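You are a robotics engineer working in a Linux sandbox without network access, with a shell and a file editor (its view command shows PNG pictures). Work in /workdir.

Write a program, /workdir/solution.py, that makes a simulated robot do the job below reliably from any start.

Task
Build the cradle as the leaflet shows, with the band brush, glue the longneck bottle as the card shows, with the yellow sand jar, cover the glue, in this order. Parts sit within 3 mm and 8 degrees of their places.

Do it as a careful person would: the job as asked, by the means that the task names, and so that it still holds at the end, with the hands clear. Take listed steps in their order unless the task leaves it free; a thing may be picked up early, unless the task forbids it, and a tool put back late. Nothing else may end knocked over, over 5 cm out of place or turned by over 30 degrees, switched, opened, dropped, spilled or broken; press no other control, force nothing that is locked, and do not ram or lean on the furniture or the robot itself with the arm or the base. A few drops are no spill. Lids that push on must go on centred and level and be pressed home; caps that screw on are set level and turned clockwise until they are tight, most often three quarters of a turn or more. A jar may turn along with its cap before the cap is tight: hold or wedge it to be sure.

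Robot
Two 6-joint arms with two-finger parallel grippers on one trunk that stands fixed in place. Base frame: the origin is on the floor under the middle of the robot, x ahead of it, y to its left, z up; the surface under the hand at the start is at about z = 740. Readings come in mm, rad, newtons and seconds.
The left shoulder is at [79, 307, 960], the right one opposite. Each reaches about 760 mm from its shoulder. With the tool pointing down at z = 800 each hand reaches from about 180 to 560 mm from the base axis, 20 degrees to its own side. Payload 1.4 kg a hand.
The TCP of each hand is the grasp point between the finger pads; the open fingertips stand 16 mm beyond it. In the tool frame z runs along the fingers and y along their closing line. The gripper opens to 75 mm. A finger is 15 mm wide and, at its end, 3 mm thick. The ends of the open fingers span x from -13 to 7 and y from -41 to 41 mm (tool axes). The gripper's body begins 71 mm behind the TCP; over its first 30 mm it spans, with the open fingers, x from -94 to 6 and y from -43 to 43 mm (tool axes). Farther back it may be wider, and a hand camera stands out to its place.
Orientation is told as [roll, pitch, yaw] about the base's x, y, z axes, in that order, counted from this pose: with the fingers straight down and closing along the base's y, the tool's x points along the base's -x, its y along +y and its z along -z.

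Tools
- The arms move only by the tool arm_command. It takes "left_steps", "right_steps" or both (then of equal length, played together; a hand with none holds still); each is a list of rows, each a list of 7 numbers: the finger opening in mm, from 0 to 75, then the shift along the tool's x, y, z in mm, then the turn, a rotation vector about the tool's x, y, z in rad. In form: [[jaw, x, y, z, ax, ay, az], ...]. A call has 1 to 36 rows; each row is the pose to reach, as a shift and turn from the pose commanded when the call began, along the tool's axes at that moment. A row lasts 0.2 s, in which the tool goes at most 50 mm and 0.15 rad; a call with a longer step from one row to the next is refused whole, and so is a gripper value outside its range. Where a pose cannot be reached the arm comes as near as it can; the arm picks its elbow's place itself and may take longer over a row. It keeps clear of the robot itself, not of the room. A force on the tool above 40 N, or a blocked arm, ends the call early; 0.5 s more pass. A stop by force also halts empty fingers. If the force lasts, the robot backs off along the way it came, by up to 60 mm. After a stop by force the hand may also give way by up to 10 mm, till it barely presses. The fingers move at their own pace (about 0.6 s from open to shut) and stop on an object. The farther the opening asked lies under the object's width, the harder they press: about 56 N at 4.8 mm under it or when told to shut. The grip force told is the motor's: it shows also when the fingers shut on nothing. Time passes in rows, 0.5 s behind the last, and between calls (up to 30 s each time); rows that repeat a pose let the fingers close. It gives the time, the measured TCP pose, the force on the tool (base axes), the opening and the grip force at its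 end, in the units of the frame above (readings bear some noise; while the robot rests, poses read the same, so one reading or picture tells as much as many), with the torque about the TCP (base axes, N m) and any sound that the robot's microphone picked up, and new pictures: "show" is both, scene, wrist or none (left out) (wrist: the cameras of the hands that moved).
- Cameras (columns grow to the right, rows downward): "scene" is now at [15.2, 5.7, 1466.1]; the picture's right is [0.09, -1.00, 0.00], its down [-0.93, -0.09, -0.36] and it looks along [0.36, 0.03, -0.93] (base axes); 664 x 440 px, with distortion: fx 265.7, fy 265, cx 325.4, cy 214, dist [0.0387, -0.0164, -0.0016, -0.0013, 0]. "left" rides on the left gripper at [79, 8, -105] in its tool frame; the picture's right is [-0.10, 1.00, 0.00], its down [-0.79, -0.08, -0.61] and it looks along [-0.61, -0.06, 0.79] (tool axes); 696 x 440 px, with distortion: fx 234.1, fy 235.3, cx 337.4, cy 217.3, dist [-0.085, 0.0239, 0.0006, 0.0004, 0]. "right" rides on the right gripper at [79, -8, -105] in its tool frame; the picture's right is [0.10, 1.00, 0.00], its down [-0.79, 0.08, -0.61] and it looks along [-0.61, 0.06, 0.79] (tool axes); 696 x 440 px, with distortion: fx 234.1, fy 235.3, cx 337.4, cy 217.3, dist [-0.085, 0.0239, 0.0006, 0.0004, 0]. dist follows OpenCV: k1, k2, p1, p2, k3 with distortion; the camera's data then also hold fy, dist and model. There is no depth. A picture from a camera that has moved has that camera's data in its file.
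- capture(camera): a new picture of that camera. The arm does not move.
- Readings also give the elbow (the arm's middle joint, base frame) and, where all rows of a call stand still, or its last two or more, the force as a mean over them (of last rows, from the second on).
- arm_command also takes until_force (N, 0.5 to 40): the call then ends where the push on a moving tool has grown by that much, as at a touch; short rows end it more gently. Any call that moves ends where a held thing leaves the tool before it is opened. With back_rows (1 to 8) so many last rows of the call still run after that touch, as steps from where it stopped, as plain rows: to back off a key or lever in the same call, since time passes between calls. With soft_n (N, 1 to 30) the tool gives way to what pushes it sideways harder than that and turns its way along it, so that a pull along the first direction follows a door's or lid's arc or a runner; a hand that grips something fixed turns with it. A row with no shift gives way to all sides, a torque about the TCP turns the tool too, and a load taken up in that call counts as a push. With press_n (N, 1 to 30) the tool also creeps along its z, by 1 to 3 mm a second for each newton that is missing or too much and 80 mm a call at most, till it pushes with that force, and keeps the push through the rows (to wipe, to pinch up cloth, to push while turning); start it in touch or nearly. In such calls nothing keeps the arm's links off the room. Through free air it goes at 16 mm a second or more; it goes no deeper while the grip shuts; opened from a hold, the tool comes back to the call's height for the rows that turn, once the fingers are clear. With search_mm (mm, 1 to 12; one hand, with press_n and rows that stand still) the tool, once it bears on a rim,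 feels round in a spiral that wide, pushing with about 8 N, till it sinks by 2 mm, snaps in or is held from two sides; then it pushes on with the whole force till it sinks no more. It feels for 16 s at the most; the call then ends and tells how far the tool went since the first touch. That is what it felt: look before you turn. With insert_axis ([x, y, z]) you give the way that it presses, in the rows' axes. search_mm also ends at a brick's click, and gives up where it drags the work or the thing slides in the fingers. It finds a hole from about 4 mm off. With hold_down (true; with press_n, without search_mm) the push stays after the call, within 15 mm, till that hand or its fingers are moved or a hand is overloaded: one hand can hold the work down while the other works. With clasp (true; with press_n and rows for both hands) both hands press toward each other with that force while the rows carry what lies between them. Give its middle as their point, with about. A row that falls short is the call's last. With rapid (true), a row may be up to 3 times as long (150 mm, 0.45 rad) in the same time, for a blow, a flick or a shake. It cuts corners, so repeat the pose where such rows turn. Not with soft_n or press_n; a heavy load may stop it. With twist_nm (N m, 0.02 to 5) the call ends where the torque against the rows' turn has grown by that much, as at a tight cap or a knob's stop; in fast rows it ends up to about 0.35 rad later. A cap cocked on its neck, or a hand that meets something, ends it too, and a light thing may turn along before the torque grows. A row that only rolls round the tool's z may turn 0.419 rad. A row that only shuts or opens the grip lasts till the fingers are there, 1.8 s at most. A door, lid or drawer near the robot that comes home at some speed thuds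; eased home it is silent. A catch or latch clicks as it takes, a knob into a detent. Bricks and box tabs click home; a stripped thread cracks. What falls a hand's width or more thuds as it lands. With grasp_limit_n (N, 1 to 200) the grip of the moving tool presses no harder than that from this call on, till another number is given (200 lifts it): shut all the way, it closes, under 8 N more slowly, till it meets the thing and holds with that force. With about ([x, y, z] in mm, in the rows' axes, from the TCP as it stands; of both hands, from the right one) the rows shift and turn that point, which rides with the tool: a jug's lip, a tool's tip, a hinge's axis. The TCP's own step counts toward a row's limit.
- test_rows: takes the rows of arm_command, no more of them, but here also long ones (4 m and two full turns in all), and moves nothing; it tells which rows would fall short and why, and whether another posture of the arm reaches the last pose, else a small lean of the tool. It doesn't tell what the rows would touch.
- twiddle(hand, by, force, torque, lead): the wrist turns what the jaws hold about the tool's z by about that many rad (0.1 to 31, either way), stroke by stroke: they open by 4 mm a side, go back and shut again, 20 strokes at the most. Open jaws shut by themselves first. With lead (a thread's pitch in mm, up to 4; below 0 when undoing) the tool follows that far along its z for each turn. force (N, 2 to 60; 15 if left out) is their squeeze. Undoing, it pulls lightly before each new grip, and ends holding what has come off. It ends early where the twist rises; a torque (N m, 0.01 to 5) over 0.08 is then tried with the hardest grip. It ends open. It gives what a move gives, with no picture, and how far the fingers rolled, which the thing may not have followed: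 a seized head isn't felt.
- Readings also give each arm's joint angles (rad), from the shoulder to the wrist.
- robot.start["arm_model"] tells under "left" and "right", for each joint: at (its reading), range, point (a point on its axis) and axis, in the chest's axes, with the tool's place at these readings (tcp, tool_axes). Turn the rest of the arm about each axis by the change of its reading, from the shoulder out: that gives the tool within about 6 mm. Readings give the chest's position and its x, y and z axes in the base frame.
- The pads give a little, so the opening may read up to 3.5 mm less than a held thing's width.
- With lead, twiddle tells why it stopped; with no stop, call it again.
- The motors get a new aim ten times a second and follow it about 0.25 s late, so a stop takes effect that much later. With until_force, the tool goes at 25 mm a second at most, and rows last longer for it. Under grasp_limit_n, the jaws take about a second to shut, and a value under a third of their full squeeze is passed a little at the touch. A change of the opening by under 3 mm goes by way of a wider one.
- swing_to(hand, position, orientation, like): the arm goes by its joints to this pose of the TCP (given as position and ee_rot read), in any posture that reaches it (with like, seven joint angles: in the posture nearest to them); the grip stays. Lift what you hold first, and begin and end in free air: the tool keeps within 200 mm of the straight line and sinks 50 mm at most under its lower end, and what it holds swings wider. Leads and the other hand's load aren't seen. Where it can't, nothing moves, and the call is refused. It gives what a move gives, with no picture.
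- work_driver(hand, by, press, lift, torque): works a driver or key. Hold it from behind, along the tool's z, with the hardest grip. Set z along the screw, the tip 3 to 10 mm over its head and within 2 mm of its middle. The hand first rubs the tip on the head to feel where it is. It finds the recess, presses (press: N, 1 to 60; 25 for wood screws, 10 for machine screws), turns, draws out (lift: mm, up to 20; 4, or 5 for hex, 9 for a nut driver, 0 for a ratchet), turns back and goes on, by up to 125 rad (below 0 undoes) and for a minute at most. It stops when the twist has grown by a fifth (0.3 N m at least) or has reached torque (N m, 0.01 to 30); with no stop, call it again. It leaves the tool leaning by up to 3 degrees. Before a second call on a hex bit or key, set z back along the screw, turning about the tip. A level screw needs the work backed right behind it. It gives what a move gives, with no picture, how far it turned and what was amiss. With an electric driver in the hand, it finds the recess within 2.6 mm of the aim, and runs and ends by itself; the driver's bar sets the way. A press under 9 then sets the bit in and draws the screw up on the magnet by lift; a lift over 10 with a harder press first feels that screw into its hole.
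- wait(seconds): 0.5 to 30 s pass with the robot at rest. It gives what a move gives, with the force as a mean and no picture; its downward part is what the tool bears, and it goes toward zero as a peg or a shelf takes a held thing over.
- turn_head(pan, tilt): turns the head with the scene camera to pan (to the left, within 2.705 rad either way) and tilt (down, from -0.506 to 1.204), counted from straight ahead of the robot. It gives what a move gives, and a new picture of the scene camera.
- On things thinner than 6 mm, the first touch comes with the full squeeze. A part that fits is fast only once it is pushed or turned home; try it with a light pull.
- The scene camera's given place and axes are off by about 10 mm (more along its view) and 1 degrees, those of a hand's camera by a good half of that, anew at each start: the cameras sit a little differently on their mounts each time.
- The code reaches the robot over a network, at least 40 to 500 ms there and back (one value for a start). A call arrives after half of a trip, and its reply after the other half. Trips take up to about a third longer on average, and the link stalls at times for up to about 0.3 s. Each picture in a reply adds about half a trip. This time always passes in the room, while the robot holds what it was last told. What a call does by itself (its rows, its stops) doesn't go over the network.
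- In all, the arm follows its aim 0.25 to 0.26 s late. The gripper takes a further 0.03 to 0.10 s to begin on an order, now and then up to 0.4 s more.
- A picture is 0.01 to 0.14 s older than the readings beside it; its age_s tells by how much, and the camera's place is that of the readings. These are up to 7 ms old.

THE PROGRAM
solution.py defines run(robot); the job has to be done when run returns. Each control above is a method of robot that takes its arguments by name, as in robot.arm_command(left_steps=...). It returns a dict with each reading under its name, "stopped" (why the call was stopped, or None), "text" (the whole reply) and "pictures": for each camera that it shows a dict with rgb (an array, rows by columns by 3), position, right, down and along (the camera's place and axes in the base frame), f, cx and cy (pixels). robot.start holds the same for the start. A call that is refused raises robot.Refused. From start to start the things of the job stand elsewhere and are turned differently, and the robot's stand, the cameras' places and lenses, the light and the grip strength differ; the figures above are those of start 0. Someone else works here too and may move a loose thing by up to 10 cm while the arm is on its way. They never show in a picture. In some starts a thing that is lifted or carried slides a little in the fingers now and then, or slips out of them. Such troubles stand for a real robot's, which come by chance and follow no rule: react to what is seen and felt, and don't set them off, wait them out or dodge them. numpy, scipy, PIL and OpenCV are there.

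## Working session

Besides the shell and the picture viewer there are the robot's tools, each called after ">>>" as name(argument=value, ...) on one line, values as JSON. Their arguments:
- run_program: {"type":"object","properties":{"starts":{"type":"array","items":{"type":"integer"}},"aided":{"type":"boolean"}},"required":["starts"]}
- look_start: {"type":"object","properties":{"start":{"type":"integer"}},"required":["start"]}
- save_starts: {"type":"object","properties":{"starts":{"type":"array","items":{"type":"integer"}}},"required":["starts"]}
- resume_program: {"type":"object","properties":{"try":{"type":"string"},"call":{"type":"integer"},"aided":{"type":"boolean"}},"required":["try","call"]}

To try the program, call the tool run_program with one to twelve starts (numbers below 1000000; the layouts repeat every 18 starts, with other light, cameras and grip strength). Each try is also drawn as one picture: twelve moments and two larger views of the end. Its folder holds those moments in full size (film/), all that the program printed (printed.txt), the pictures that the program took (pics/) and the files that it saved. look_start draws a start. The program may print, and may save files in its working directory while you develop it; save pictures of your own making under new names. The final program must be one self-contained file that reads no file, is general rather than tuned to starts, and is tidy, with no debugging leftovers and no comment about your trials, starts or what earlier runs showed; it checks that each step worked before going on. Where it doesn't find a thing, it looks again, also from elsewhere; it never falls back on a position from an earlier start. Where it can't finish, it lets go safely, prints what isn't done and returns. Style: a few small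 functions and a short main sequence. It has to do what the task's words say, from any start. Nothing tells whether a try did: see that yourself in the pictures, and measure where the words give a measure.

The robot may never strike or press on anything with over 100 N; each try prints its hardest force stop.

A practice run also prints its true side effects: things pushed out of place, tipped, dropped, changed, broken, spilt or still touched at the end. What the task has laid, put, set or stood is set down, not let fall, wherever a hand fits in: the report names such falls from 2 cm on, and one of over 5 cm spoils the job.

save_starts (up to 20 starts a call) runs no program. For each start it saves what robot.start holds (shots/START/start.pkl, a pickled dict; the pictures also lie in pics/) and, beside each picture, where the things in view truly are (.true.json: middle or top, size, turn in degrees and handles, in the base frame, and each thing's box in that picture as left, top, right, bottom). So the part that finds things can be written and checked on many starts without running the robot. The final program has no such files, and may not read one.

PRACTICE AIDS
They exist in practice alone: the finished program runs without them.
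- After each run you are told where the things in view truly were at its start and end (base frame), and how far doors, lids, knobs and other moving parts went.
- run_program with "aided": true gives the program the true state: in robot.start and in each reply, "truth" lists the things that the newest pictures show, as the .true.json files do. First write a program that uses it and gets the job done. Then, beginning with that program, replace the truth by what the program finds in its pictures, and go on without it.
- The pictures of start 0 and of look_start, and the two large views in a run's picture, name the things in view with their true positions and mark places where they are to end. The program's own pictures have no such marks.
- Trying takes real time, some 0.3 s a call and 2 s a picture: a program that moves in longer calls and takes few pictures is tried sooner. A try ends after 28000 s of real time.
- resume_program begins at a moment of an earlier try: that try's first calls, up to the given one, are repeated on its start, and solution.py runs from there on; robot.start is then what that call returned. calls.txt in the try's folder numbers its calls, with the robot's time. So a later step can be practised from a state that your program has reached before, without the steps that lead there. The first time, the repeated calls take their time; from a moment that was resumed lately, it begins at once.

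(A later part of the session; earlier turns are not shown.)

```bash
cd /workdir; wc -l src/*.py; cat src/e_plan.py src/g_handle.py
```

```text
   173 src/a_geometry.py
    60 src/b_shapes.py
   307 src/c_vision.py
   237 src/d_arm.py
   159 src/e_plan.py
   117 src/f_bench.py
   285 src/g_handle.py
   218 src/h_find.py
   219 src/i_build.py
   267 src/j_glue.py
   133 src/k_main.py
  2175 total
# ---------------------------------------------------------------- keeping clear

HAND_BALLS = np.array([(x, y, -80, 20) for x in (-76, -44, -12) for y in (-24, 0, 24)]
                      + [(-44, 0, -120, 38), (-44, 0, -166, 42), (82, 0, -112, 22), (40, 0, -125, 16)], float)
FINGER_CUTS = resample(FINGER, FINGER[:, 0], (-55, -40, -26, -12, -5, 1.5, 8, 15.4))
EYE = np.array([79, 0, -105.0])
PARKED = {"left": shift(230, 390, 975) @ DOWN, "right": shift(230, -470, 975) @ DOWN}


def up(height, pose):
    return shift(z=height) @ pose


def balls_at(pose, balls):
    return np.c_[apply(pose, balls[:, :3]), balls[:, 3]]


def hand_balls(opening):
    rings = np.concatenate([finger_rings(FINGER_CUTS, opening, side) for side in (1, -1)])
    points = np.r_[rings[:, 1:].reshape(-1, 3), rings[:, 2:].mean(1)]
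    heels = [(x, side * (opening / 2 + 17), -55, 8) for x in (-90, -68, -46, -24) for side in (1, -1)]
    return np.r_[HAND_BALLS, heels, np.pad(points, ((0, 0), (0, 1)))]


def finger_boxes(opening):
    return np.concatenate([block(back, front, -opening / 2 - outer, opening / 2 + outer, z, z_next).boxes
                           for (z, back, front, _, outer), z_next in zip(FINGER_CUTS, FINGER_CUTS[1:, 0])])


def link_balls(poses):
    elbow, wrist = poses[2:4, :3, 3]
    return np.c_[wrist + np.linspace(0, 1, 5)[:, None] * (elbow - wrist), np.full(5, 48)]


class Space:
    """What an arm has to keep clear of: the things on the table, the fixtures, and the other arm, also along a sweep."""

    def __init__(self, arm, ignore=(), opening=None, sweep=(), elbow_room=10):
        self.arm, other = arm, arm.other
        things = [frame for frame in arm.tool.room.frames if isinstance(frame, Thing) and frame not in (arm.held, *ignore)]
        postures = [other.foot.pose @ chain(angles) for angles in (other.angles, *sweep)]
        bodies = [(thing.solid.boxes, inv(thing.pose)) for thing in things]
        bodies += [(finger_boxes(other.opening), inv(poses[-1])) for poses in postures]
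        boxes = np.concatenate([boxes for boxes, _ in bodies])
        views = np.array([shift(*-box[0]) @ view for boxes, view in bodies for box in boxes])
        self.turns, self.shifts = views[:, :3, :3].transpose(0, 2, 1), views[:, None, :3, 3]
        self.halves, self.round = boxes[:, 1:2], boxes[:, 2:]
        self.others = np.concatenate([*map(link_balls, postures), *(balls_at(poses[-1], HAND_BALLS) for poses in postures)])
        self.balls = hand_balls(arm.opening if opening is None else opening)
        if arm.held and arm.held not in ignore:
            self.balls = np.r_[self.balls, np.pad(apply(arm.held.local, arm.held.solid.points), ((0, 0), (0, 1)))]
        self.margins = np.full((5 + len(self.balls), len(self.others)), elbow_room)
        self.margins[:5] = self.margins[:, :5 * len(postures)] = 60

    def distances(self, points):
        offsets = abs(points @ self.turns + self.shifts)
        offsets = np.where(self.round, norm(offsets * self.round, axis=2, keepdims=True), offsets) - self.halves
        outside = np.sqrt((np.maximum(offsets, 0) ** 2 * (1 - self.round / 2)).sum(2))
        return (outside + np.minimum(offsets.max(2), 0)).min(0)

    def clearance(self, angles):
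        poses = self.arm.foot.pose @ chain(angles)
        balls = np.r_[link_balls(poses), balls_at(poses[-1], self.balls)]
        apart = norm(balls[:, None, :3] - self.others[:, :3], axis=2) - self.others[:, 3] - self.margins
        over_shoulder = norm((poses[4] - poses[0])[:2, 3]) - 95
        from_upper_arm = norm(balls[5:, None, :3] - np.linspace(*poses[1:3, :3, 3], 6), axis=2).min() - 75
        return min(over_shoulder, from_upper_arm, (np.minimum(self.distances(balls[:, :3]), apart.min(1)) - balls[:, 3]).min())

    def strain(self, *poses):
        """How awkward these poses of the tool are; infinite if one is out of reach or blocked."""
        way = [self.arm.solve(pose) for pose in poses]
        if any(angles is None for angles in way):
            return np.inf
        clearance, leeway = min(map(self.clearance, way)), min(map(self.arm.leeway, way))
        return np.inf if clearance < 0 else 12 / (min(clearance, 20) + 1) + 0.3 / min(leeway, 0.7)

    def route(self, goal):
        """A clear way to these joint angles, raised as far as is needed."""
        start = self.arm.angles
        ends = self.clearance(start), self.clearance(goal)
        for attempt in range(240):
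            shares = np.array([0, 1]) + RANDOM.uniform(0, 0.35, 2) * (1, -1)
            rises = np.outer(RANDOM.uniform(0.3, 1, 2), (0, -1, 0, 1, 0, 0)) * min(0.03 * attempt, 0.45)
            vias = start + np.outer(shares, goal - start) + rises + RANDOM.normal(size=(2, 6)) * min(0.004 * attempt, 0.3)
            corners = np.array([start, *vias, goal])
            marks = np.r_[0, (abs(np.diff(corners, axis=0)) * (450, 450, 350, 240, 170, 120)).max(1).cumsum()]
            along = np.linspace(0, marks[-1], int(marks[-1] / 15) + 2)
            care = min(1, 2 - attempt / 120)
            needs = np.minimum(12 + 10 * care, np.minimum(ends[0] + 0.2 * care * along, ends[1] + 0.2 * care * along[::-1])) - 3
            way = resample(corners, marks, along)
            if all(self.arm.leeway(angles) > 0 and not spills(self.arm, self.arm.foot.pose @ chain(angles)[-1])
                   and self.clearance(angles) > need for angles, need in zip(way[1:], needs[1:])):
                return way[1:]
        raise NoWay(f"no clear way for the {self.arm.name} arm")


def spills(arm, pose):
    return bool(arm.held) and arm.held.solid is SAND_JAR and (pose @ arm.held.local)[2, 2] < 0.4


def travel(arm, pose, jaw=75, pace=0.8):
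    """Goes round the obstacles to a pose.  Empty fingers narrow to `jaw` at once, but widen only when they are there."""
    goal, arm.haven = arm.solve(pose, 0.01), None
    if goal is None:
        raise NoWay(f"a place is out of the {arm.name} arm's reach")
    arm.jaw = min(arm.jaw, jaw)
    if abs(goal - arm.angles).max() > 0.01:
        arm.follow(Space(arm).route(goal), pace)
    if arm.jaw < jaw and not arm.held:
        arm.grip(jaw)
    arm.haven = pose


def park(*arms):
    for arm in arms:
        if norm(arm.tool.place - PARKED[arm.name][:3, 3]) > 25:
            travel(arm, PARKED[arm.name])


def cheapest(options, strain):
    """Of the options, each a cost and a choice, the least sum of cost and strain and its choice."""
    least, best = np.inf, None
    for cost, choice in sorted(options, key=lambda option: option[0]):
        if cost + 1 < least and (total := cost + strain(choice)) < least:
            least, best = total, choice
    return least, best


def easiest(options, strain, what):
    least, best = cheapest(options, strain)
    if best is None:
        raise NoWay(f"found no way to {what}")
    print('  easiest', what, round(least, 2))  # DEBUG
    return best


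def face(arm, thing, side=UP, distance=210):
    """Brings the hand's camera to where it sees the thing, as nearly as may be along the line `side`."""
    corners = apply(thing.pose, thing.solid.points)
    middle, triangles = (corners.min(0) + corners.max(0)) / 2, thing.room.triangles(but=(thing, arm.tool))
    space, options = Space(arm, opening=75, elbow_room=65), []
    aims = [aim @ DOWN @ shift(*-EYE) for aim in (ry(14), ry(28), rz(35) @ ry(14), rz(-35) @ ry(14), rx(22) @ ry(14), rx(-22) @ ry(14))]
    for yaw, rise, far in itertools.product(range(0, 360, 20), (25, 40, 60, 80), (0, 50, 100, 160, 230)):
        sight = shift(*middle) @ rz(yaw) @ ry(rise - 90) @ shift(z=distance + far)
        cost = 6 * (1 - abs(sight[:3, 2] @ side)) + far / 60 + RANDOM.random() / 2
        options += [(cost + (aim is not aims[0]), sight @ aim) for aim in aims]

    def strain(pose):
        cost, eye = space.strain(pose, up(-15, pose)), apply(pose, EYE)
        return cost + (cost < np.inf and 5 * hidden(corners - eye, triangles - eye).mean() + 99 * spills(arm, pose))

    travel(arm, easiest(options, strain, f"see the {thing.name}"))


def watch(arm):
    """Has the other hand look at the held thing from the side, if it can."""
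    with contextlib.suppress(NoWay):
        face(arm.other, arm.held, arm.tool.pose[:3, 1])

# ---------------------------------------------------------------- handling things

BACK = shift(z=-45)
SLIDE = np.array([2.5, 0.3, 5, 1 * DEG, 3 * DEG, 1 * DEG])


def lose(thing, why="is not where it should be"):
    """Notes that the thing has to be looked for, and returns the trouble to raise."""
    thing.lost = True
    return Trouble(f"the {thing.name} {why}")


def slant(pose):
    """The cost of a pose of the tool whose closing line is not level."""
    return 6 * pose[2, 1] ** 2 + 9 * (pose[2, 2] > -0.2)


def near_things(arm, thing):
    """The thing and those that rest on the same support within sight."""
    support = thing.parent if isinstance(thing.parent, Thing) else thing
    return [thing] + [other for other in thing.room.frames if other is not thing and support in (other, other.parent)
                      and norm(other.place - arm.tool.place) < 260]


def refit(thing, pictures, doubt, about=None):
    """Fits a thing that has most likely stayed where it was, but may have moved by about `doubt`; tells if it was seen.

    From one side the crank looks alike at several rolls, so these are tried too.
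    """
    room, most = thing.room, 0
    start = best = room.state()
    rolls = [(0.1, 1, 1, roll) for roll in range(40, 360, 40) if thing.solid is CRANK]
    for handicap, moved, order, roll in [(0, 0.1, 1, 0), (0.06, 1, 1, 0), (0.06, 1, -1, 0), *rolls]:
        room.restore(start)
        thing.local = thing.local @ rx(roll)
        thing.doubt(doubt * moved, about)
        thing.doubt((0, 0, 0, 0.3 * bool(roll), 0, 0))
        shares = [picture.fit(*thing.with_load()) for picture in pictures[::order]]
        share = (max(shares) + np.mean(shares)) / 2 - handicap
        if share > max(most, 0.65 * bool(roll)):
            most, best = share, room.state()
            if roll: print('   ALIAS', roll, share)  # DEBUG
        if most > 0.75 - handicap:
            break
    room.restore(best)
    return most > 0


def any_way(_):
    return 0


def placing(arm, thing, seats, lift):
    """A function that tells for a grip the strain at the handiest of these seats."""
    space = functools.cache(lambda width: Space(arm, [thing], width + 10, arm.other.sweep))

    def strain(grip):
        options = [(slant(pose), pose) for pose in seats @ grip.pose if slant(pose) < 3]
        return cheapest(options, lambda pose: space(grip.width).strain(up(7, pose), up(lift, pose), up(7, pose) @ BACK))[0]
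    return strain


def gripping(arm, thing, grips, onward, lift):
    """The options of these grips and their strain, with the strain of what follows."""
    coming = functools.cache(lambda opening: Space(arm, [thing] * (thing.solid is BED), opening))
    holding = functools.cache(lambda width: Space(arm, [thing], width))
    pose, lying = thing.pose, thing is not arm.other.held

    def strain(grip):
        tool = pose @ grip.pose
        cost = coming(grip.opening).strain(tool, tool @ shift(z=-50), up(lift, tool))
        return cost + onward(grip) if cost < np.inf and holding(grip.width).strain(tool) < np.inf else np.inf
    return [(grip.cost + cost, grip) for grip in grips if (cost := lying * slant(pose @ grip.pose)) < 3], strain


def approach(arm, thing, grips, onward, lift):
    """Brings the open hand near the thing and looks where it is now; returns the handiest grip."""
    expected, grip = thing.pose, easiest(*gripping(arm, thing, grips, onward, lift), f"grip the {thing.name}")
    views = [(-rise / 5 - jaw / 3, (up(rise, expected @ grip.pose @ shift(z=-50)), jaw))
             for rise in (0, 20, 40) for jaw in (75, grip.opening)]
    travel(arm, *easiest(views, lambda view: Space(arm, opening=view[1]).strain(view[0]), f"come near the {thing.name}"))
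    picture = arm.look()
    picture.fit(*near_things(arm, thing))
    if not refit(thing, [picture], spread(4, 2, 2, 4)):
        raise lose(thing)
    if misfit(thing, thing.pose, expected) > 5:
        return easiest(*gripping(arm, thing, grips, onward, lift), f"grip the {thing.name} where it is")
    return cheapest(*gripping(arm, thing, [other for other in grips if other.cost < grip.cost + 8], onward, lift))[1] or grip


def grasp(arm, thing, grips, onward=any_way, lift=0):
    """Shuts the fingers on a thing, looking at it on the way.  If a finger lands on something, it is lifted and aimed anew."""
    grip = approach(arm, thing, grips, onward, lift)
    print('   grip', arm.name, thing.name, grip.width, grip.pose[:3, 3], grip.pose[:3, 2], grip.pose[:3, 0])  # DEBUG

    def at(back):
        return thing.pose @ grip.pose @ shift(z=-back)

    def is_short():
        print('   short', rel(at(0), arm.tool.pose)[:3])  # DEBUG
        return apply(inv(at(5)), arm.tool.place)[2] < 0

    travel(arm, at(45), grip.opening)
    picture = arm.look()
    if not picture.fit(thing) and picture.in_view(thing) > 0.3:
        raise lose(thing)
    arm.slide(at(35), at(0), pace=0.15)
    arm.look().fit(thing)
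    if is_short():
        arm.slide(arm.tool.pose @ shift(z=-8))
        arm.trim(at(14), loose=arm.tool.pose[:3, 2])
        arm.slide(at(0), pace=0.08)
    arm.trim(at(0), loose=arm.tool.pose[:3, 2], within=0.9)
    if is_short():
        raise lose(thing, "stops the fingers")
    arm.grip(0, grasp_limit_n=50)
    if arm.opening < 1 or abs(arm.opening - grip.width + 1) > 4:
        raise lose(thing)


def take(arm, thing, lift=0):
    thing.attach(arm.tool)
    thing.doubt(spread(1, 1, 1, 1.5), arm.tool)
    arm.held = thing
    if lift:
        arm.slide(up(lift, arm.tool.pose))


def let_go(arm, back=45):
    """Stops pushing, opens the fingers and draws them back as far as the arm can."""
    arm.held = None
    arm.follow([arm.angles])
    arm.jaw = min(75, arm.opening + 13)
    arm.send(arm.steps([arm.angles] * 4))
    poses = [arm.tool.pose @ shift(z=-back * share) for share in (1, 0.8, 0.6, 0.4)]
    arm.slide(next((pose for pose in poses if arm.solve(pose, -0.08) is not None), up(20, arm.tool.pose)), pace=0.3, margin=-0.08)
    arm.haven = None


def release(arm, support):
    arm.held.attach(support)
    arm.held.doubt(spread(1.5, 3, 2, 1.5))
    let_go(arm)


def hand_over(giver, onward):
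    """Passes the held thing to the other hand in the air, if there is a way; tells if it did."""
    thing, taker, readings, space = giver.held, giver.other, giver.joints.readings, Space(giver)
    costs = {id(grip): onward(grip) for grip in thing.grips}
    useful = [grip._replace(cost=grip.cost + costs[id(grip)]) for grip in thing.grips if costs[id(grip)] < np.inf]

    def strain(pose):
        cost = space.strain(pose, pose @ shift(z=-60))
        if cost < np.inf:
            giver.joints.readings = giver.solve(pose) - giver.joints.local
            cost += cheapest(*gripping(taker, thing, useful, any_way, 0))[0]
            giver.joints.readings = readings
        return cost

    offers = [(0, shift(410, 0, 980) @ rz(-giver.side * way) @ ry(-lean) @ rz(spin) @ DOWN)
              for way in (50, 90) for lean in (50, 80) for spin in range(-135, 136, 45)]
    offer = cheapest(offers, strain)[1]
    if offer is None:
        return False
    travel(giver, offer)
    thing.doubt(SLIDE / 2, giver.tool)
    grasp(taker, thing, useful)
    take(taker, thing)
    let_go(giver, 55)
    park(giver)
    return True


def pick_up(thing, plans, lift):
    """Lifts the thing by the handiest plan: an arm, its grips, and the strain of what follows.  Returns that plan."""
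    plan = cheapest(plans, lambda plan: cheapest(*gripping(plan[0], thing, *plan[1:], lift))[0])[1]
    if plan is None:
        raise lose(thing, "lies where no hand can pick it up")
    grasp(plan[0], thing, *plan[1:], lift)
    take(plan[0], thing, 4 if thing.solid is BED else lift)
    return plan


def fetch(bench, thing, seats, lift=35):
    """Gets the thing into a hand, held so that it can go to one of the seats; returns that arm.

    If it cannot be picked up like that, it is handed over, or else laid where it is easier to grip.
    """
    arm = next((arm for arm in bench.arms if arm.held is thing), None)
    if arm in bench.hands_for(thing):
        return arm
    onward = {arm: placing(arm, thing, np.array(seats), lift) for arm in bench.hands_for(thing)}
    if arm is None:
        plans = [(0, (arm, thing.grips, onward[arm])) for arm in onward]
        plans += [(15 if arm.other in onward else 30, (arm, thing.spare, any_way)) for arm in bench.arms]
        arm, grips, _ = pick_up(thing, plans, lift)
        if grips is thing.grips:
            return arm
    if arm.other in onward and hand_over(arm, onward[arm.other]):
        return arm.other
    put_aside(bench, arm)
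    raise lose(thing, "had to be laid down for a better grip")


def measure(arm, support):
    """Finds where the held thing is against its support, from both hands' cameras."""
    pictures = [arm.look(), arm.other.look()]
    if not refit(support, pictures, spread(3, 0.1, 0.1, 1)):
        raise lose(support)
    if not refit(arm.held, pictures, SLIDE, arm.tool):
        raise Trouble(f"the {arm.held.name} is not seen in the hand")
    return pictures[0]


def bring(arm, support, seats, hover):
    """Carries the held thing near the handiest of its seats, with the other hand watching; returns that seat."""
    thing, grip = arm.held, inv(arm.held.local)
    space, base = Space(arm, [thing], arm.opening + 10, arm.other.sweep), support.pose
    seat = easiest([(slant(base @ seat @ grip), seat) for seat in seats],
                   lambda seat: space.strain(base @ hover @ seat @ grip, up(7, base @ seat @ grip)), f"bring the {thing.name}")
    travel(arm, base @ hover @ seat @ grip)
    watch(arm)
    return seat


def put_down(arm, support, seats):
    """Sets the held thing down in the handiest of these seats."""
    thing = arm.held

    def at(seat, height):
        return up(height, support.pose @ seat @ inv(thing.local))

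    space = Space(arm, [thing], arm.opening + 13)
    seat = easiest([(slant(at(seat, 0)) + seat[2, 3] / 2, seat) for seat in seats],
                   lambda seat: space.strain(at(seat, 3), at(seat, 40), at(seat, 3) @ BACK), f"put the {thing.name} down")
    travel(arm, at(seat, 40))
    picture = arm.look()
    picture.fit(support)
    refit(thing, [picture], SLIDE, arm.tool)
    arm.slide(at(seat, 10))
    arm.trim(at(seat, 10))
    arm.slide(at(seat, -1), pace=0.06)
    release(arm, support)


def room_at(bench, space, thing, pose):
    """How far a thing in this pose is from the table's edges and from what else is in the space."""
    points, reach = apply(pose, thing.solid.points), norm(thing.solid.points, axis=1).max()
    return min(space.distances(points).min(), ((pose[:2, 3] - bench.table_corners) * [[1], [-1]]).min() - 0.6 * reach - 10)


def put_aside(bench, arm):
    """Sets the held thing down on a free spot of the table, away from the cradle's site, where it is easy to grip."""
    thing, space, hold = arm.held, Space(arm, [bench.table]), Grip(0, inv(arm.held.local), arm.opening + 3, 0)

    def cost(pose):
        from_site = min(norm(apply(inv(site) @ pose, thing.solid.points)[:, :2], axis=1).min() for site in (bench.site, bench.bed.pose))
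        room = min(room_at(bench, space, thing, pose), 2 * from_site - 300, 70)
        return norm((pose - thing.pose)[:2, 3]) / 40 + (70 - room) ** 2 / 400 + 99 * (room < 5)

    def seats(pose):
        return np.array([up(TABLE + gap - apply(pose @ twin, thing.solid.edges[:, 0])[:, 2].min(), pose @ twin)
                         for twin in (ROLLED if thing is bench.crank else thing.twins) for gap in (0, 5)])

    def later(hand, pose):
        extra, grips = (0, thing.grips) if hand in bench.hands_for(thing) else (10, thing.spare)
        return cheapest([(extra + grip.cost, grip) for grip in grips], placing(hand, thing, up(-7, pose[None]), 60))[0]

    def strain(pose):
        now = placing(arm, thing, up(-4, seats(pose)), 44)(hold)
        return now + (now < np.inf and min(30, *[later(hand, pose) for hand in bench.arms]))

    poses = [shift(x, y * arm.side, TABLE) @ rz(yaw) @ rest for x in range(230, 501, 30) for y in range(-60, 481, 30)
             for yaw in range(0, 360, 360 if thing.twins is SPUN else 90) for rest in thing.rests[:2]]
    pose = easiest([option for option in zip(map(cost, poses), poses) if option[0] < 99], strain, f"put the {thing.name} aside")
    print('   aside', thing.name, thing.place, pose[:3, 3], heading(pose[:, 0]), time.process_time())  # DEBUG
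    put_down(arm, bench.table, seats(pose))
    thing.lost = True


def move_aside(bench, thing):
    plans = [(20 * (arm not in bench.hands_for(thing)), (arm, [*thing.grips, *thing.spare], any_way)) for arm in bench.arms]
    put_aside(bench, pick_up(thing, plans, 50)[0])
    find(bench, thing)
    park(*bench.arms)
```

```bash
cd /workdir; cat src/j_glue.py src/k_main.py
```

```text
# ---------------------------------------------------------------- turning the bottle

STROKE = 52


def at_knob(bed, crank_place, lean=8):
    return bed.pose @ shift(*apply(crank_place, (65, 27.2, 0))) @ rx(-lean) @ ry(25) @ DOWN


def crank_sweep(bed):
    """Poses that span what the hand goes through as it turns the crank."""
    return [at_knob(bed, CRANK_PLACE @ rx(roll), lean) for roll in (0, 90, 180, 270) for lean in (8, 8 + STROKE)]


def reserve_sweep(bench):
    """From now on the right arm keeps clear of where the left one turns the crank."""
    bench.left.sweep = [bench.left.straight(pose, pose)[0] for pose in crank_sweep(bench.bed)]


def see_crank(bench):
    picture = bench.left.look()
    picture.fit(bench.bed, bench.fork, bench.pan)
    if not refit(bench.crank, [picture], np.array([3, 1, 1, 0.4, 0.01, 0.01])):
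        raise Trouble("the crank is not where it was")
    print('   crank', rel(CRANK_PLACE, bench.crank.local), truth_in_bed(bench))  # DEBUG


def follow_knob(bench):
    """Places the crank by the hand that holds its knob."""
    place = inv(bench.bed.pose) @ bench.left.tool.pose @ inv(bench.knob_grip)
    bench.crank.assume(bench.bed, shift(place[0, 3], 0, CRANK_PLACE[2, 3]) @ rx(roll_of(place)), (1, 0.4, 0.4, 0.08, 0.005, 0.005))
    print('   follow', rel(CRANK_PLACE, place))  # DEBUG
    return place[0, 3] - CRANK_PLACE[0, 3]


def hold_knob(bench, creep=2.0):
    """Pinches the crank's knob with the hand rolled back for a stroke, and pushes back a bottle that has crept."""
    arm, bed, crank = bench.left, bench.bed, bench.crank
    if arm.jaw > 0:
        hovers = [(lean / 10 - back / 3, at_knob(bed, crank.local, lean) @ shift(z=-back)) for lean in (8, 25, 40) for back in (35, 27)]
        travel(arm, easiest(hovers, Space(arm, opening=32).strain, "come near the crank"), 32)
        see_crank(bench)
    arm.grip(26)
    arm.slide(at_knob(bed, crank.local), pace=0.6)
    see_crank(bench)
    arm.trim(at_knob(bed, crank.local), loose=arm.tool.pose[:3, 2], within=0.9)
    arm.grip(0, grasp_limit_n=15)
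    if abs(arm.opening - 13) > 3:
        raise Trouble("missed the crank's knob")
    bench.knob_grip = inv(crank.pose) @ arm.tool.pose
    if follow_knob(bench) > creep:
        home = bed.pose @ CRANK_PLACE @ rx(roll_of(crank.local)) @ bench.knob_grip
        for force in (1, 2, 3, 4):
            arm.press(home, (0, 0, 0), -force * bed.pose[:3, 0])
            if follow_knob(bench) < 0.3:
                break
        arm.follow([arm.angles])


def leave_knob(bench):
    if bench.left.jaw == 0:
        let_go(bench.left, 35)


def cranking(bench, start, angle, rows):
    """The way that rolls the hand which holds the knob about the bottle's axis."""
    poses = [bench.bed.pose @ CRANK_PLACE @ rx(roll) @ bench.knob_grip for roll in start - np.linspace(0, angle, rows + 1)[1:]]
    return np.array([bench.left.straight(pose, pose)[-1] for pose in poses])


def turn_bottle(bench):
    bench.left.follow(cranking(bench, roll_of(bench.crank.local), STROKE, 12), 0.5)
    follow_knob(bench)


# ---------------------------------------------------------------- glue and sand

TIP = np.array([-91.5, 0, 0])
WHITE_LINE, BLUE_BAND = 153, 184.7
BAND_MIDDLE = (WHITE_LINE + BLUE_BAND) / 2
LINE = WHITE_LINE + 4, BLUE_BAND - 4
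PORTIONS, LAST_TILT = 8, 130


def neck_top(bench, along):
    """The top of the bottle's neck at this length, in the bed's axes."""
    radius = np.interp(along, (152, 162, 184.7), (18, 17, 15.2))
    return apply(inv(bench.bed.pose) @ bench.bottle.pose, (along, 0, 0)) + radius * UP


def standing(yaw, lean):
    """The pose of the brush with its tip on the origin."""
    return rz(yaw) @ ry(lean - 90) @ shift(*-TIP)


def is_wet(picture, brush):
    """Whether the dark bristles are pale with glue."""
    share = picture.colour_share("pale", apply(brush.pose, np.linspace((-87, 0, 0), (-77, 0, 0), 12)))
    print('   bristles', share)  # DEBUG
    return share > 0.4


def dip(arm, jar):
    """Dips the bristles into the glue, unless they meet the jar's rim."""
    brush, space = arm.held, Space(arm, [jar])
    stances = [shift(-back, 0, height) @ standing(0, lean) for back, height, lean in ((70, 130, 45), (0, 110, 15), (2, 80, 15), (5, 52, 15))]

    def poses(yaw):
        return shift(*jar.place) @ rz(yaw) @ stances @ inv(brush.local)

    yaw = easiest([(0, yaw) for yaw in ALL_ROUND], lambda yaw: space.strain(*poses(yaw)), "dip the brush")
    travel(arm, poses(yaw)[0])
    picture = arm.look()
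    if not refit(jar, [picture], spread(5, 0.1, 0.1, 0)):
        raise lose(jar)
    view, above, mouth, deep = poses(yaw)
    arm.slide(above, mouth)
    went_in = norm(apply(brush.pose, TIP) - apply(mouth @ brush.local, TIP)) < 8
    print('   mouth', apply(brush.pose, TIP) - apply(mouth @ brush.local, TIP))  # DEBUG
    if went_in:
        arm.slide(deep)
    arm.slide(above, view, pace=0.35)
    if not went_in:
        raise lose(jar)


def zigzag(bench, stance):
    """Draws the brush to and fro along the top of the band through one stroke of the crank, and learns how it drags."""
    arm, bed, brush, roll = bench.right, bench.bed, bench.brush, roll_of(bench.crank.local)

    def at(along, height=1):
        return bed.pose @ shift(*neck_top(bench, along) + height * UP) @ stance @ inv(brush.local)

    stops = [LINE[1] - 4, *LINE, *LINE]
    arm.slide(at(stops[0], 8), at(stops[0]), pace=0.15)
    for step, (start, end) in enumerate(zip(stops, stops[1:])):
        way, push = paced(arm.straight(at(start), at(start)) + arm.straight(at(start), at(end)), 0.08), bench.pushes[step % 2]
        crank_way = cranking(bench, roll - step * STROKE / 4, STROKE / 4, len(way))
        if arm.send(arm.steps(way, (apply(brush.local, TIP), bed.pose[:3, :3] @ push)), bench.left.steps(crank_way))["stopped"]:
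            raise Trouble("a stroke of the brush was stopped")
        follow_knob(bench)
        miss = neck_top(bench, end) - apply(inv(bed.pose) @ brush.pose, TIP)
        push[:2] = np.clip(push[:2] + (0.12, 0.02) * np.clip(miss[:2], -4, 4), (-2, -0.6), (2, 0.6))
        print('   stroke', end, -miss.round(1), push.round(2))  # DEBUG
        bench.glued.append((bench.time, roll_of(bench.crank.local)))
    arm.slide(at(stops[0], 8))


def glue_part(bench):
    """Dips the brush and glues as much of the band as one dip is good for."""
    bed, brush, top = bench.bed, bench.brush, shift(*neck_top(bench, BAND_MIDDLE))
    seats = [top @ standing(yaw, lean) for yaw in range(-50, -19, 10) for lean in (15, 22)]
    arm = fetch(bench, brush, bed.pose @ seats)
    dip(arm, bench.glue_jar)
    stance = inv(top) @ bring(arm, bed, seats, shift(z=22))
    if not is_wet(measure(arm, bed), brush):
        raise Trouble("the brush took no glue")
    for _ in range(2):
        hold_knob(bench)
        zigzag(bench, stance)
    leave_knob(bench)


def is_glued(bench, age):
    """Whether strokes of no more than this age have gone all round."""
    rolls = np.sort([roll % 360 for moment, roll in bench.glued if bench.time - moment < age])
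    return len(rolls) > 0 and np.diff(rolls, append=rolls[0] + 360).max() < 21


def glue_band(bench):
    """Glues the band all round, and lays the brush back on its rests."""
    arm, brush, tray = bench.right, bench.brush, bench.bottle_tray
    glance(bench)
    rests = BRUSH_REST @ brush.twins
    reserve_sweep(bench)
    if brush.parent not in (tray, arm.tool):
        put_down(fetch(bench, brush, tray.pose @ rests), tray, rests)
    while not is_glued(bench, 430):
        if len(bench.glued) > 100:
            raise Trouble("the bottle does not turn")
        glue_part(bench)
    if arm.held:
        put_down(arm, tray, rests)


def pouring(bench, way, tilt):
    """The pose of the sand jar that is tipped over the neck; `way` is the direction of the stream and the side of the lip."""
    lip = neck_top(bench, BAND_MIDDLE - 1) + (20 + 85 * max(0, np.cos((tilt - 10) * DEG))) * UP
    throw = 12 + 0.15 * max(0, tilt - 112)
    return bench.bed.pose @ shift(*lip) @ rz(way[0]) @ shift(-throw) @ ry(tilt) @ shift(-21.5, 0, -77.3) @ rz(way[1])


def pour_ways(bench, grip):
    """The options of pouring with the jar in this grip, and their strain."""
    space, ways = Space(bench.right, [bench.sand_jar], 46, bench.left.sweep), itertools.product((-120, -105, -90, 90, 105, 120), ALL_ROUND)
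    options = [(cost + abs(way[0] - 90) / 40, way) for way in ways if (cost := slant(pouring(bench, way, 90) @ grip)) < 3]
    return options, lambda way: space.strain(*[pouring(bench, way, tilt) @ grip for tilt in (LAST_TILT, 100, 60, 25)])


def sand_in_pan(picture, pan):
    """The share of the pan's visible floor that is yellow."""
    floor, eye = apply(pan.pose, np.mgrid[-27:28:2, -48:49:2, 2:3].reshape(3, -1).T), picture.camera.place
    return picture.colour_share("yellow", floor[~hidden(floor - eye, pan.room.triangles(but=(pan, pan.parent)) - eye)])


def free_jar(bench):
    """Moves the sand jar if there is no room to grip it for pouring; returns the strain of pouring, by grip."""
    jar = bench.sand_jar
    park(bench.left)
    reserve_sweep(bench)
    costs = {round(grip.pose[2, 2], 2): cheapest(*pour_ways(bench, grip.pose))[0] - grip.cost for grip in jar.grips[:2]}

    def onward(grip):
        return costs[round(grip.pose[2, 2], 2)]

    print('   costs', costs, cheapest(*gripping(bench.right, jar, jar.grips, any_way, 60))[0])  # DEBUG
    if cheapest(*gripping(bench.right, jar, jar.grips, onward, 60))[0] > min(costs.values()) + 12:
        move_aside(bench, jar)
    return onward


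def pick_jar(bench):
    jar = bench.sand_jar
    grasp(bench.right, jar, jar.grips, free_jar(bench), 60)
    bench.jar_home = jar.pose
    take(bench.right, jar, 60)


def pour_sand(bench):
    """Tips the jar over the band again and again, a little further each time, and turns the bottle on in between."""
    arm, jar = bench.right, bench.sand_jar
    if not (bench.sanded or is_glued(bench, 650)):
        empty_hands(bench)
        glue_band(bench)
    if arm.held is not jar:
        pick_jar(bench)
    way = easiest(*pour_ways(bench, inv(jar.local)), "pour the sand")
    print('   way', way)  # DEBUG

    def at(tilt):
        return pouring(bench, way, tilt) @ inv(jar.local)

    def has_run():
        picture = arm.look()
        picture.fit(*bench.bed.with_load())
        if not refit(jar, [picture], SLIDE, arm.tool):
            raise Trouble("the sand jar is not seen in the hand")
        print('   sand', bench.tilt, sand_in_pan(picture, bench.pan), inv(jar.local)[:3, 3])  # DEBUG
        return sand_in_pan(picture, bench.pan) > 0.05

    travel(arm, at(25), pace=0.5)
    watch(arm)
    measure(arm, bench.bed)
    print('   jar', rel(np.eye(4), inv(jar.local)))  # DEBUG
    hold_knob(bench)
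    while len(bench.sanded) < PORTIONS:
        done, rest = len(bench.sanded), LAST_TILT - bench.tilt
        if rest < 4 and not done:
            raise Trouble("no sand comes out of the jar")
        bench.tilt += min(1.4 * 1.1 ** done, rest / (PORTIONS - done)) if done else 1.4
        arm.slide(*map(at, np.linspace(25, bench.tilt, 10)), pace=0.4)
        arm.rest(3)
        arm.slide(*map(at, np.linspace(bench.tilt, 25, 10)), pace=0.6)
        if has_run():
            bench.sanded.append(roll_of(bench.crank.local))
            turn_bottle(bench)
            hold_knob(bench)

# ---------------------------------------------------------------- the job

def choose_site(bench):
    """Where the cradle has room and both hands can work at it, and the loose things that are in the way there."""
    model = copy.deepcopy(bench, {id(bench.robot): bench.robot})
    left, bed, crank, loose = model.left, model.bed, model.crank, (bench.sand_jar, bench.crank, bench.pan)
    for part, seat, *_ in (*cradle_parts(model), (crank, CRANK_PLACE), (model.sand_jar, NOWHERE)):
        part.parent, part.local = bed, seat
    free, bare = Space(bench.left, [bench.bed, bench.table, *loose]), Space(left, bed.with_load(), 25)

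    def in_the_way(site):
        return [thing for thing in loose if (abs(apply(inv(site) @ thing.pose, thing.solid.points)) < (168, 90, 99)).all(1).any()
                or thing is bench.sand_jar and max(norm(thing.place - pose[:3, 3]) for pose in (site, bench.bed.pose)) < 195]

    def strain(site):
        bed.local = site
        cost = Space(left, [crank], 26).strain(*crank_sweep(bed), *crank_sweep(bed) @ shift(z=-27))
        if cost < np.inf:
            cost += min(bare.strain(pose, up(38, pose), pose @ BACK) for pose in model.stop.pose @ [grip.pose for grip in model.stop.grips])
        if cost < np.inf:
            left.sweep = list(map(left.solve, crank_sweep(bed)))
            cost += placing(left, crank, crank.pose @ shift(35) @ ROLLED, 0)(crank.grips[0])
            cost += min(cheapest(*pour_ways(model, grip.pose))[0] for grip in model.sand_jar.grips[:2])
        print('     try', site[:2, 3], round(heading(site[:, 0])), round(cost, 1))  # DEBUG
        return max(1, cost - 7)

    sites = [shift(x, y, TABLE + 16) @ rz(yaw) for x in range(300, 451, 10) for y in range(-180, 141, 10) for yaw in range(38, 71, 4)]
    site = easiest([(30 / min(room, 30) + norm(site[:3, 3] - bench.bed.place) / 60 + 5 * len(in_the_way(site)), site)
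                    for site in sites if (room := room_at(bench, free, bench.bed, site)) > 5], strain, "place the bed")
    print('   site', site[:2, 3], heading(site[:, 0]), room_at(bench, free, bench.bed, site), [t.name for t in in_the_way(site)])  # DEBUG
    return site, in_the_way(site)


def set_bed(bench):
    """Turns the bed so that the crank will face the left hand, in stages if one grip will not do."""
    empty_hands(bench)
    glance(bench)
    bench.site, in_the_way = choose_site(bench)
    for thing in in_the_way:
        move_aside(bench, thing)
    for _ in range(3):
        move_bed(bench, bed_stage(bench))
        park(*bench.arms)
        if misfit(bench.bed, bench.bed.pose, bench.site) < 12:
            return
    raise Trouble("the bed has not come to its site")


def finish(bench):
    """Leaves the bottle against its stop, the jar in its place and the hands clear."""
    hold_knob(bench, creep=0.5)
    leave_knob(bench)
    see_crank(bench)
    if not sits(bench.bottle, bench.bed.pose @ BOTTLE_SEAT, 2.5):
        raise Trouble("the bottle does not sit in its place")
    empty_hands(bench)


def get_clear(bench):
    """Draws both hands back from their work, and sees what they still hold."""
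    for arm in sorted(bench.arms, key=lambda arm: bool(arm.held)):
        thing, haven, arm.haven = arm.held, arm.haven, None
        away = haven is not None and norm(arm.tool.place - haven[:3, 3]) > 8
        arm.rest(3)
        if thing and arm.opening < 1.2:
            thing.assume(None, shift(*thing.place[:2], TABLE) @ thing.rests[0], thing.slack)
            thing.lost, arm.held = True, None
        if arm.held:
            arm.slide(haven if away else arm.tool.pose)
            watch(arm)
            refit(thing, [arm.look(), arm.other.look()], 4 * SLIDE, arm.tool)
            thing.lost = False
        elif away:
            let_go(arm)
        arm.regain()
    park(*[arm for arm in bench.arms if not arm.held])


def empty_hands(bench):
    """Sets down what the hands hold: a tool in its place if that can be done, anything else aside."""
    for arm in bench.arms:
        with contextlib.suppress(NoWay):
            if arm.held is bench.brush:
                put_down(arm, bench.bottle_tray, BRUSH_REST @ ROLLED)
            if arm.held is bench.sand_jar and bench.jar_home is not None:
                put_down(arm, bench.table, [bench.jar_home @ rz(yaw) for yaw in (-15, 0, 15)])
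        if arm.held:
            put_aside(bench, arm)
        park(arm)


def persist(bench, step, *arguments):
    """Does a step; after a trouble it gets clear, finds what is lost and tries again, in time with a new grip.  Tells if it worked."""
    troubles = []
    while len(troubles) < 7:
        try:
            if troubles:
                get_clear(bench)
            if len(troubles) == 4 or troubles[-2:] == [NoWay] * 2:
                empty_hands(bench)
            for thing in bench.room.frames:
                if getattr(thing, "lost", False) and step is not empty_hands:
                    find(bench, thing)
            step(bench, *arguments)
            return True
        except (Trouble, bench.robot.Refused) as trouble:
            print("Trouble:", trouble)
            troubles.append(type(trouble))
            troubled(bench)  # DEBUG
    return False


def job(bench):
    return [("find the things", survey),
            ("lay out the bed", set_bed),
            *[(f"set the {part[0].name}", set_part, *part) for part in cradle_parts(bench)],
            ("press the crank in", set_crank),
            ("make room at the sand jar", free_jar),
            ("glue the band", glue_band),
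            ("cover the glue with sand", pour_sand),
            ("clear up", finish)]


def run(robot):
    bench = Bench(robot)
    steps = job(bench)
    while steps and persist(bench, *steps[0][1:]):
        steps.pop(0)
    if steps:
        persist(bench, get_clear)
        persist(bench, empty_hands)
        print("Not done:", ", ".join(step[0] for step in steps))
```

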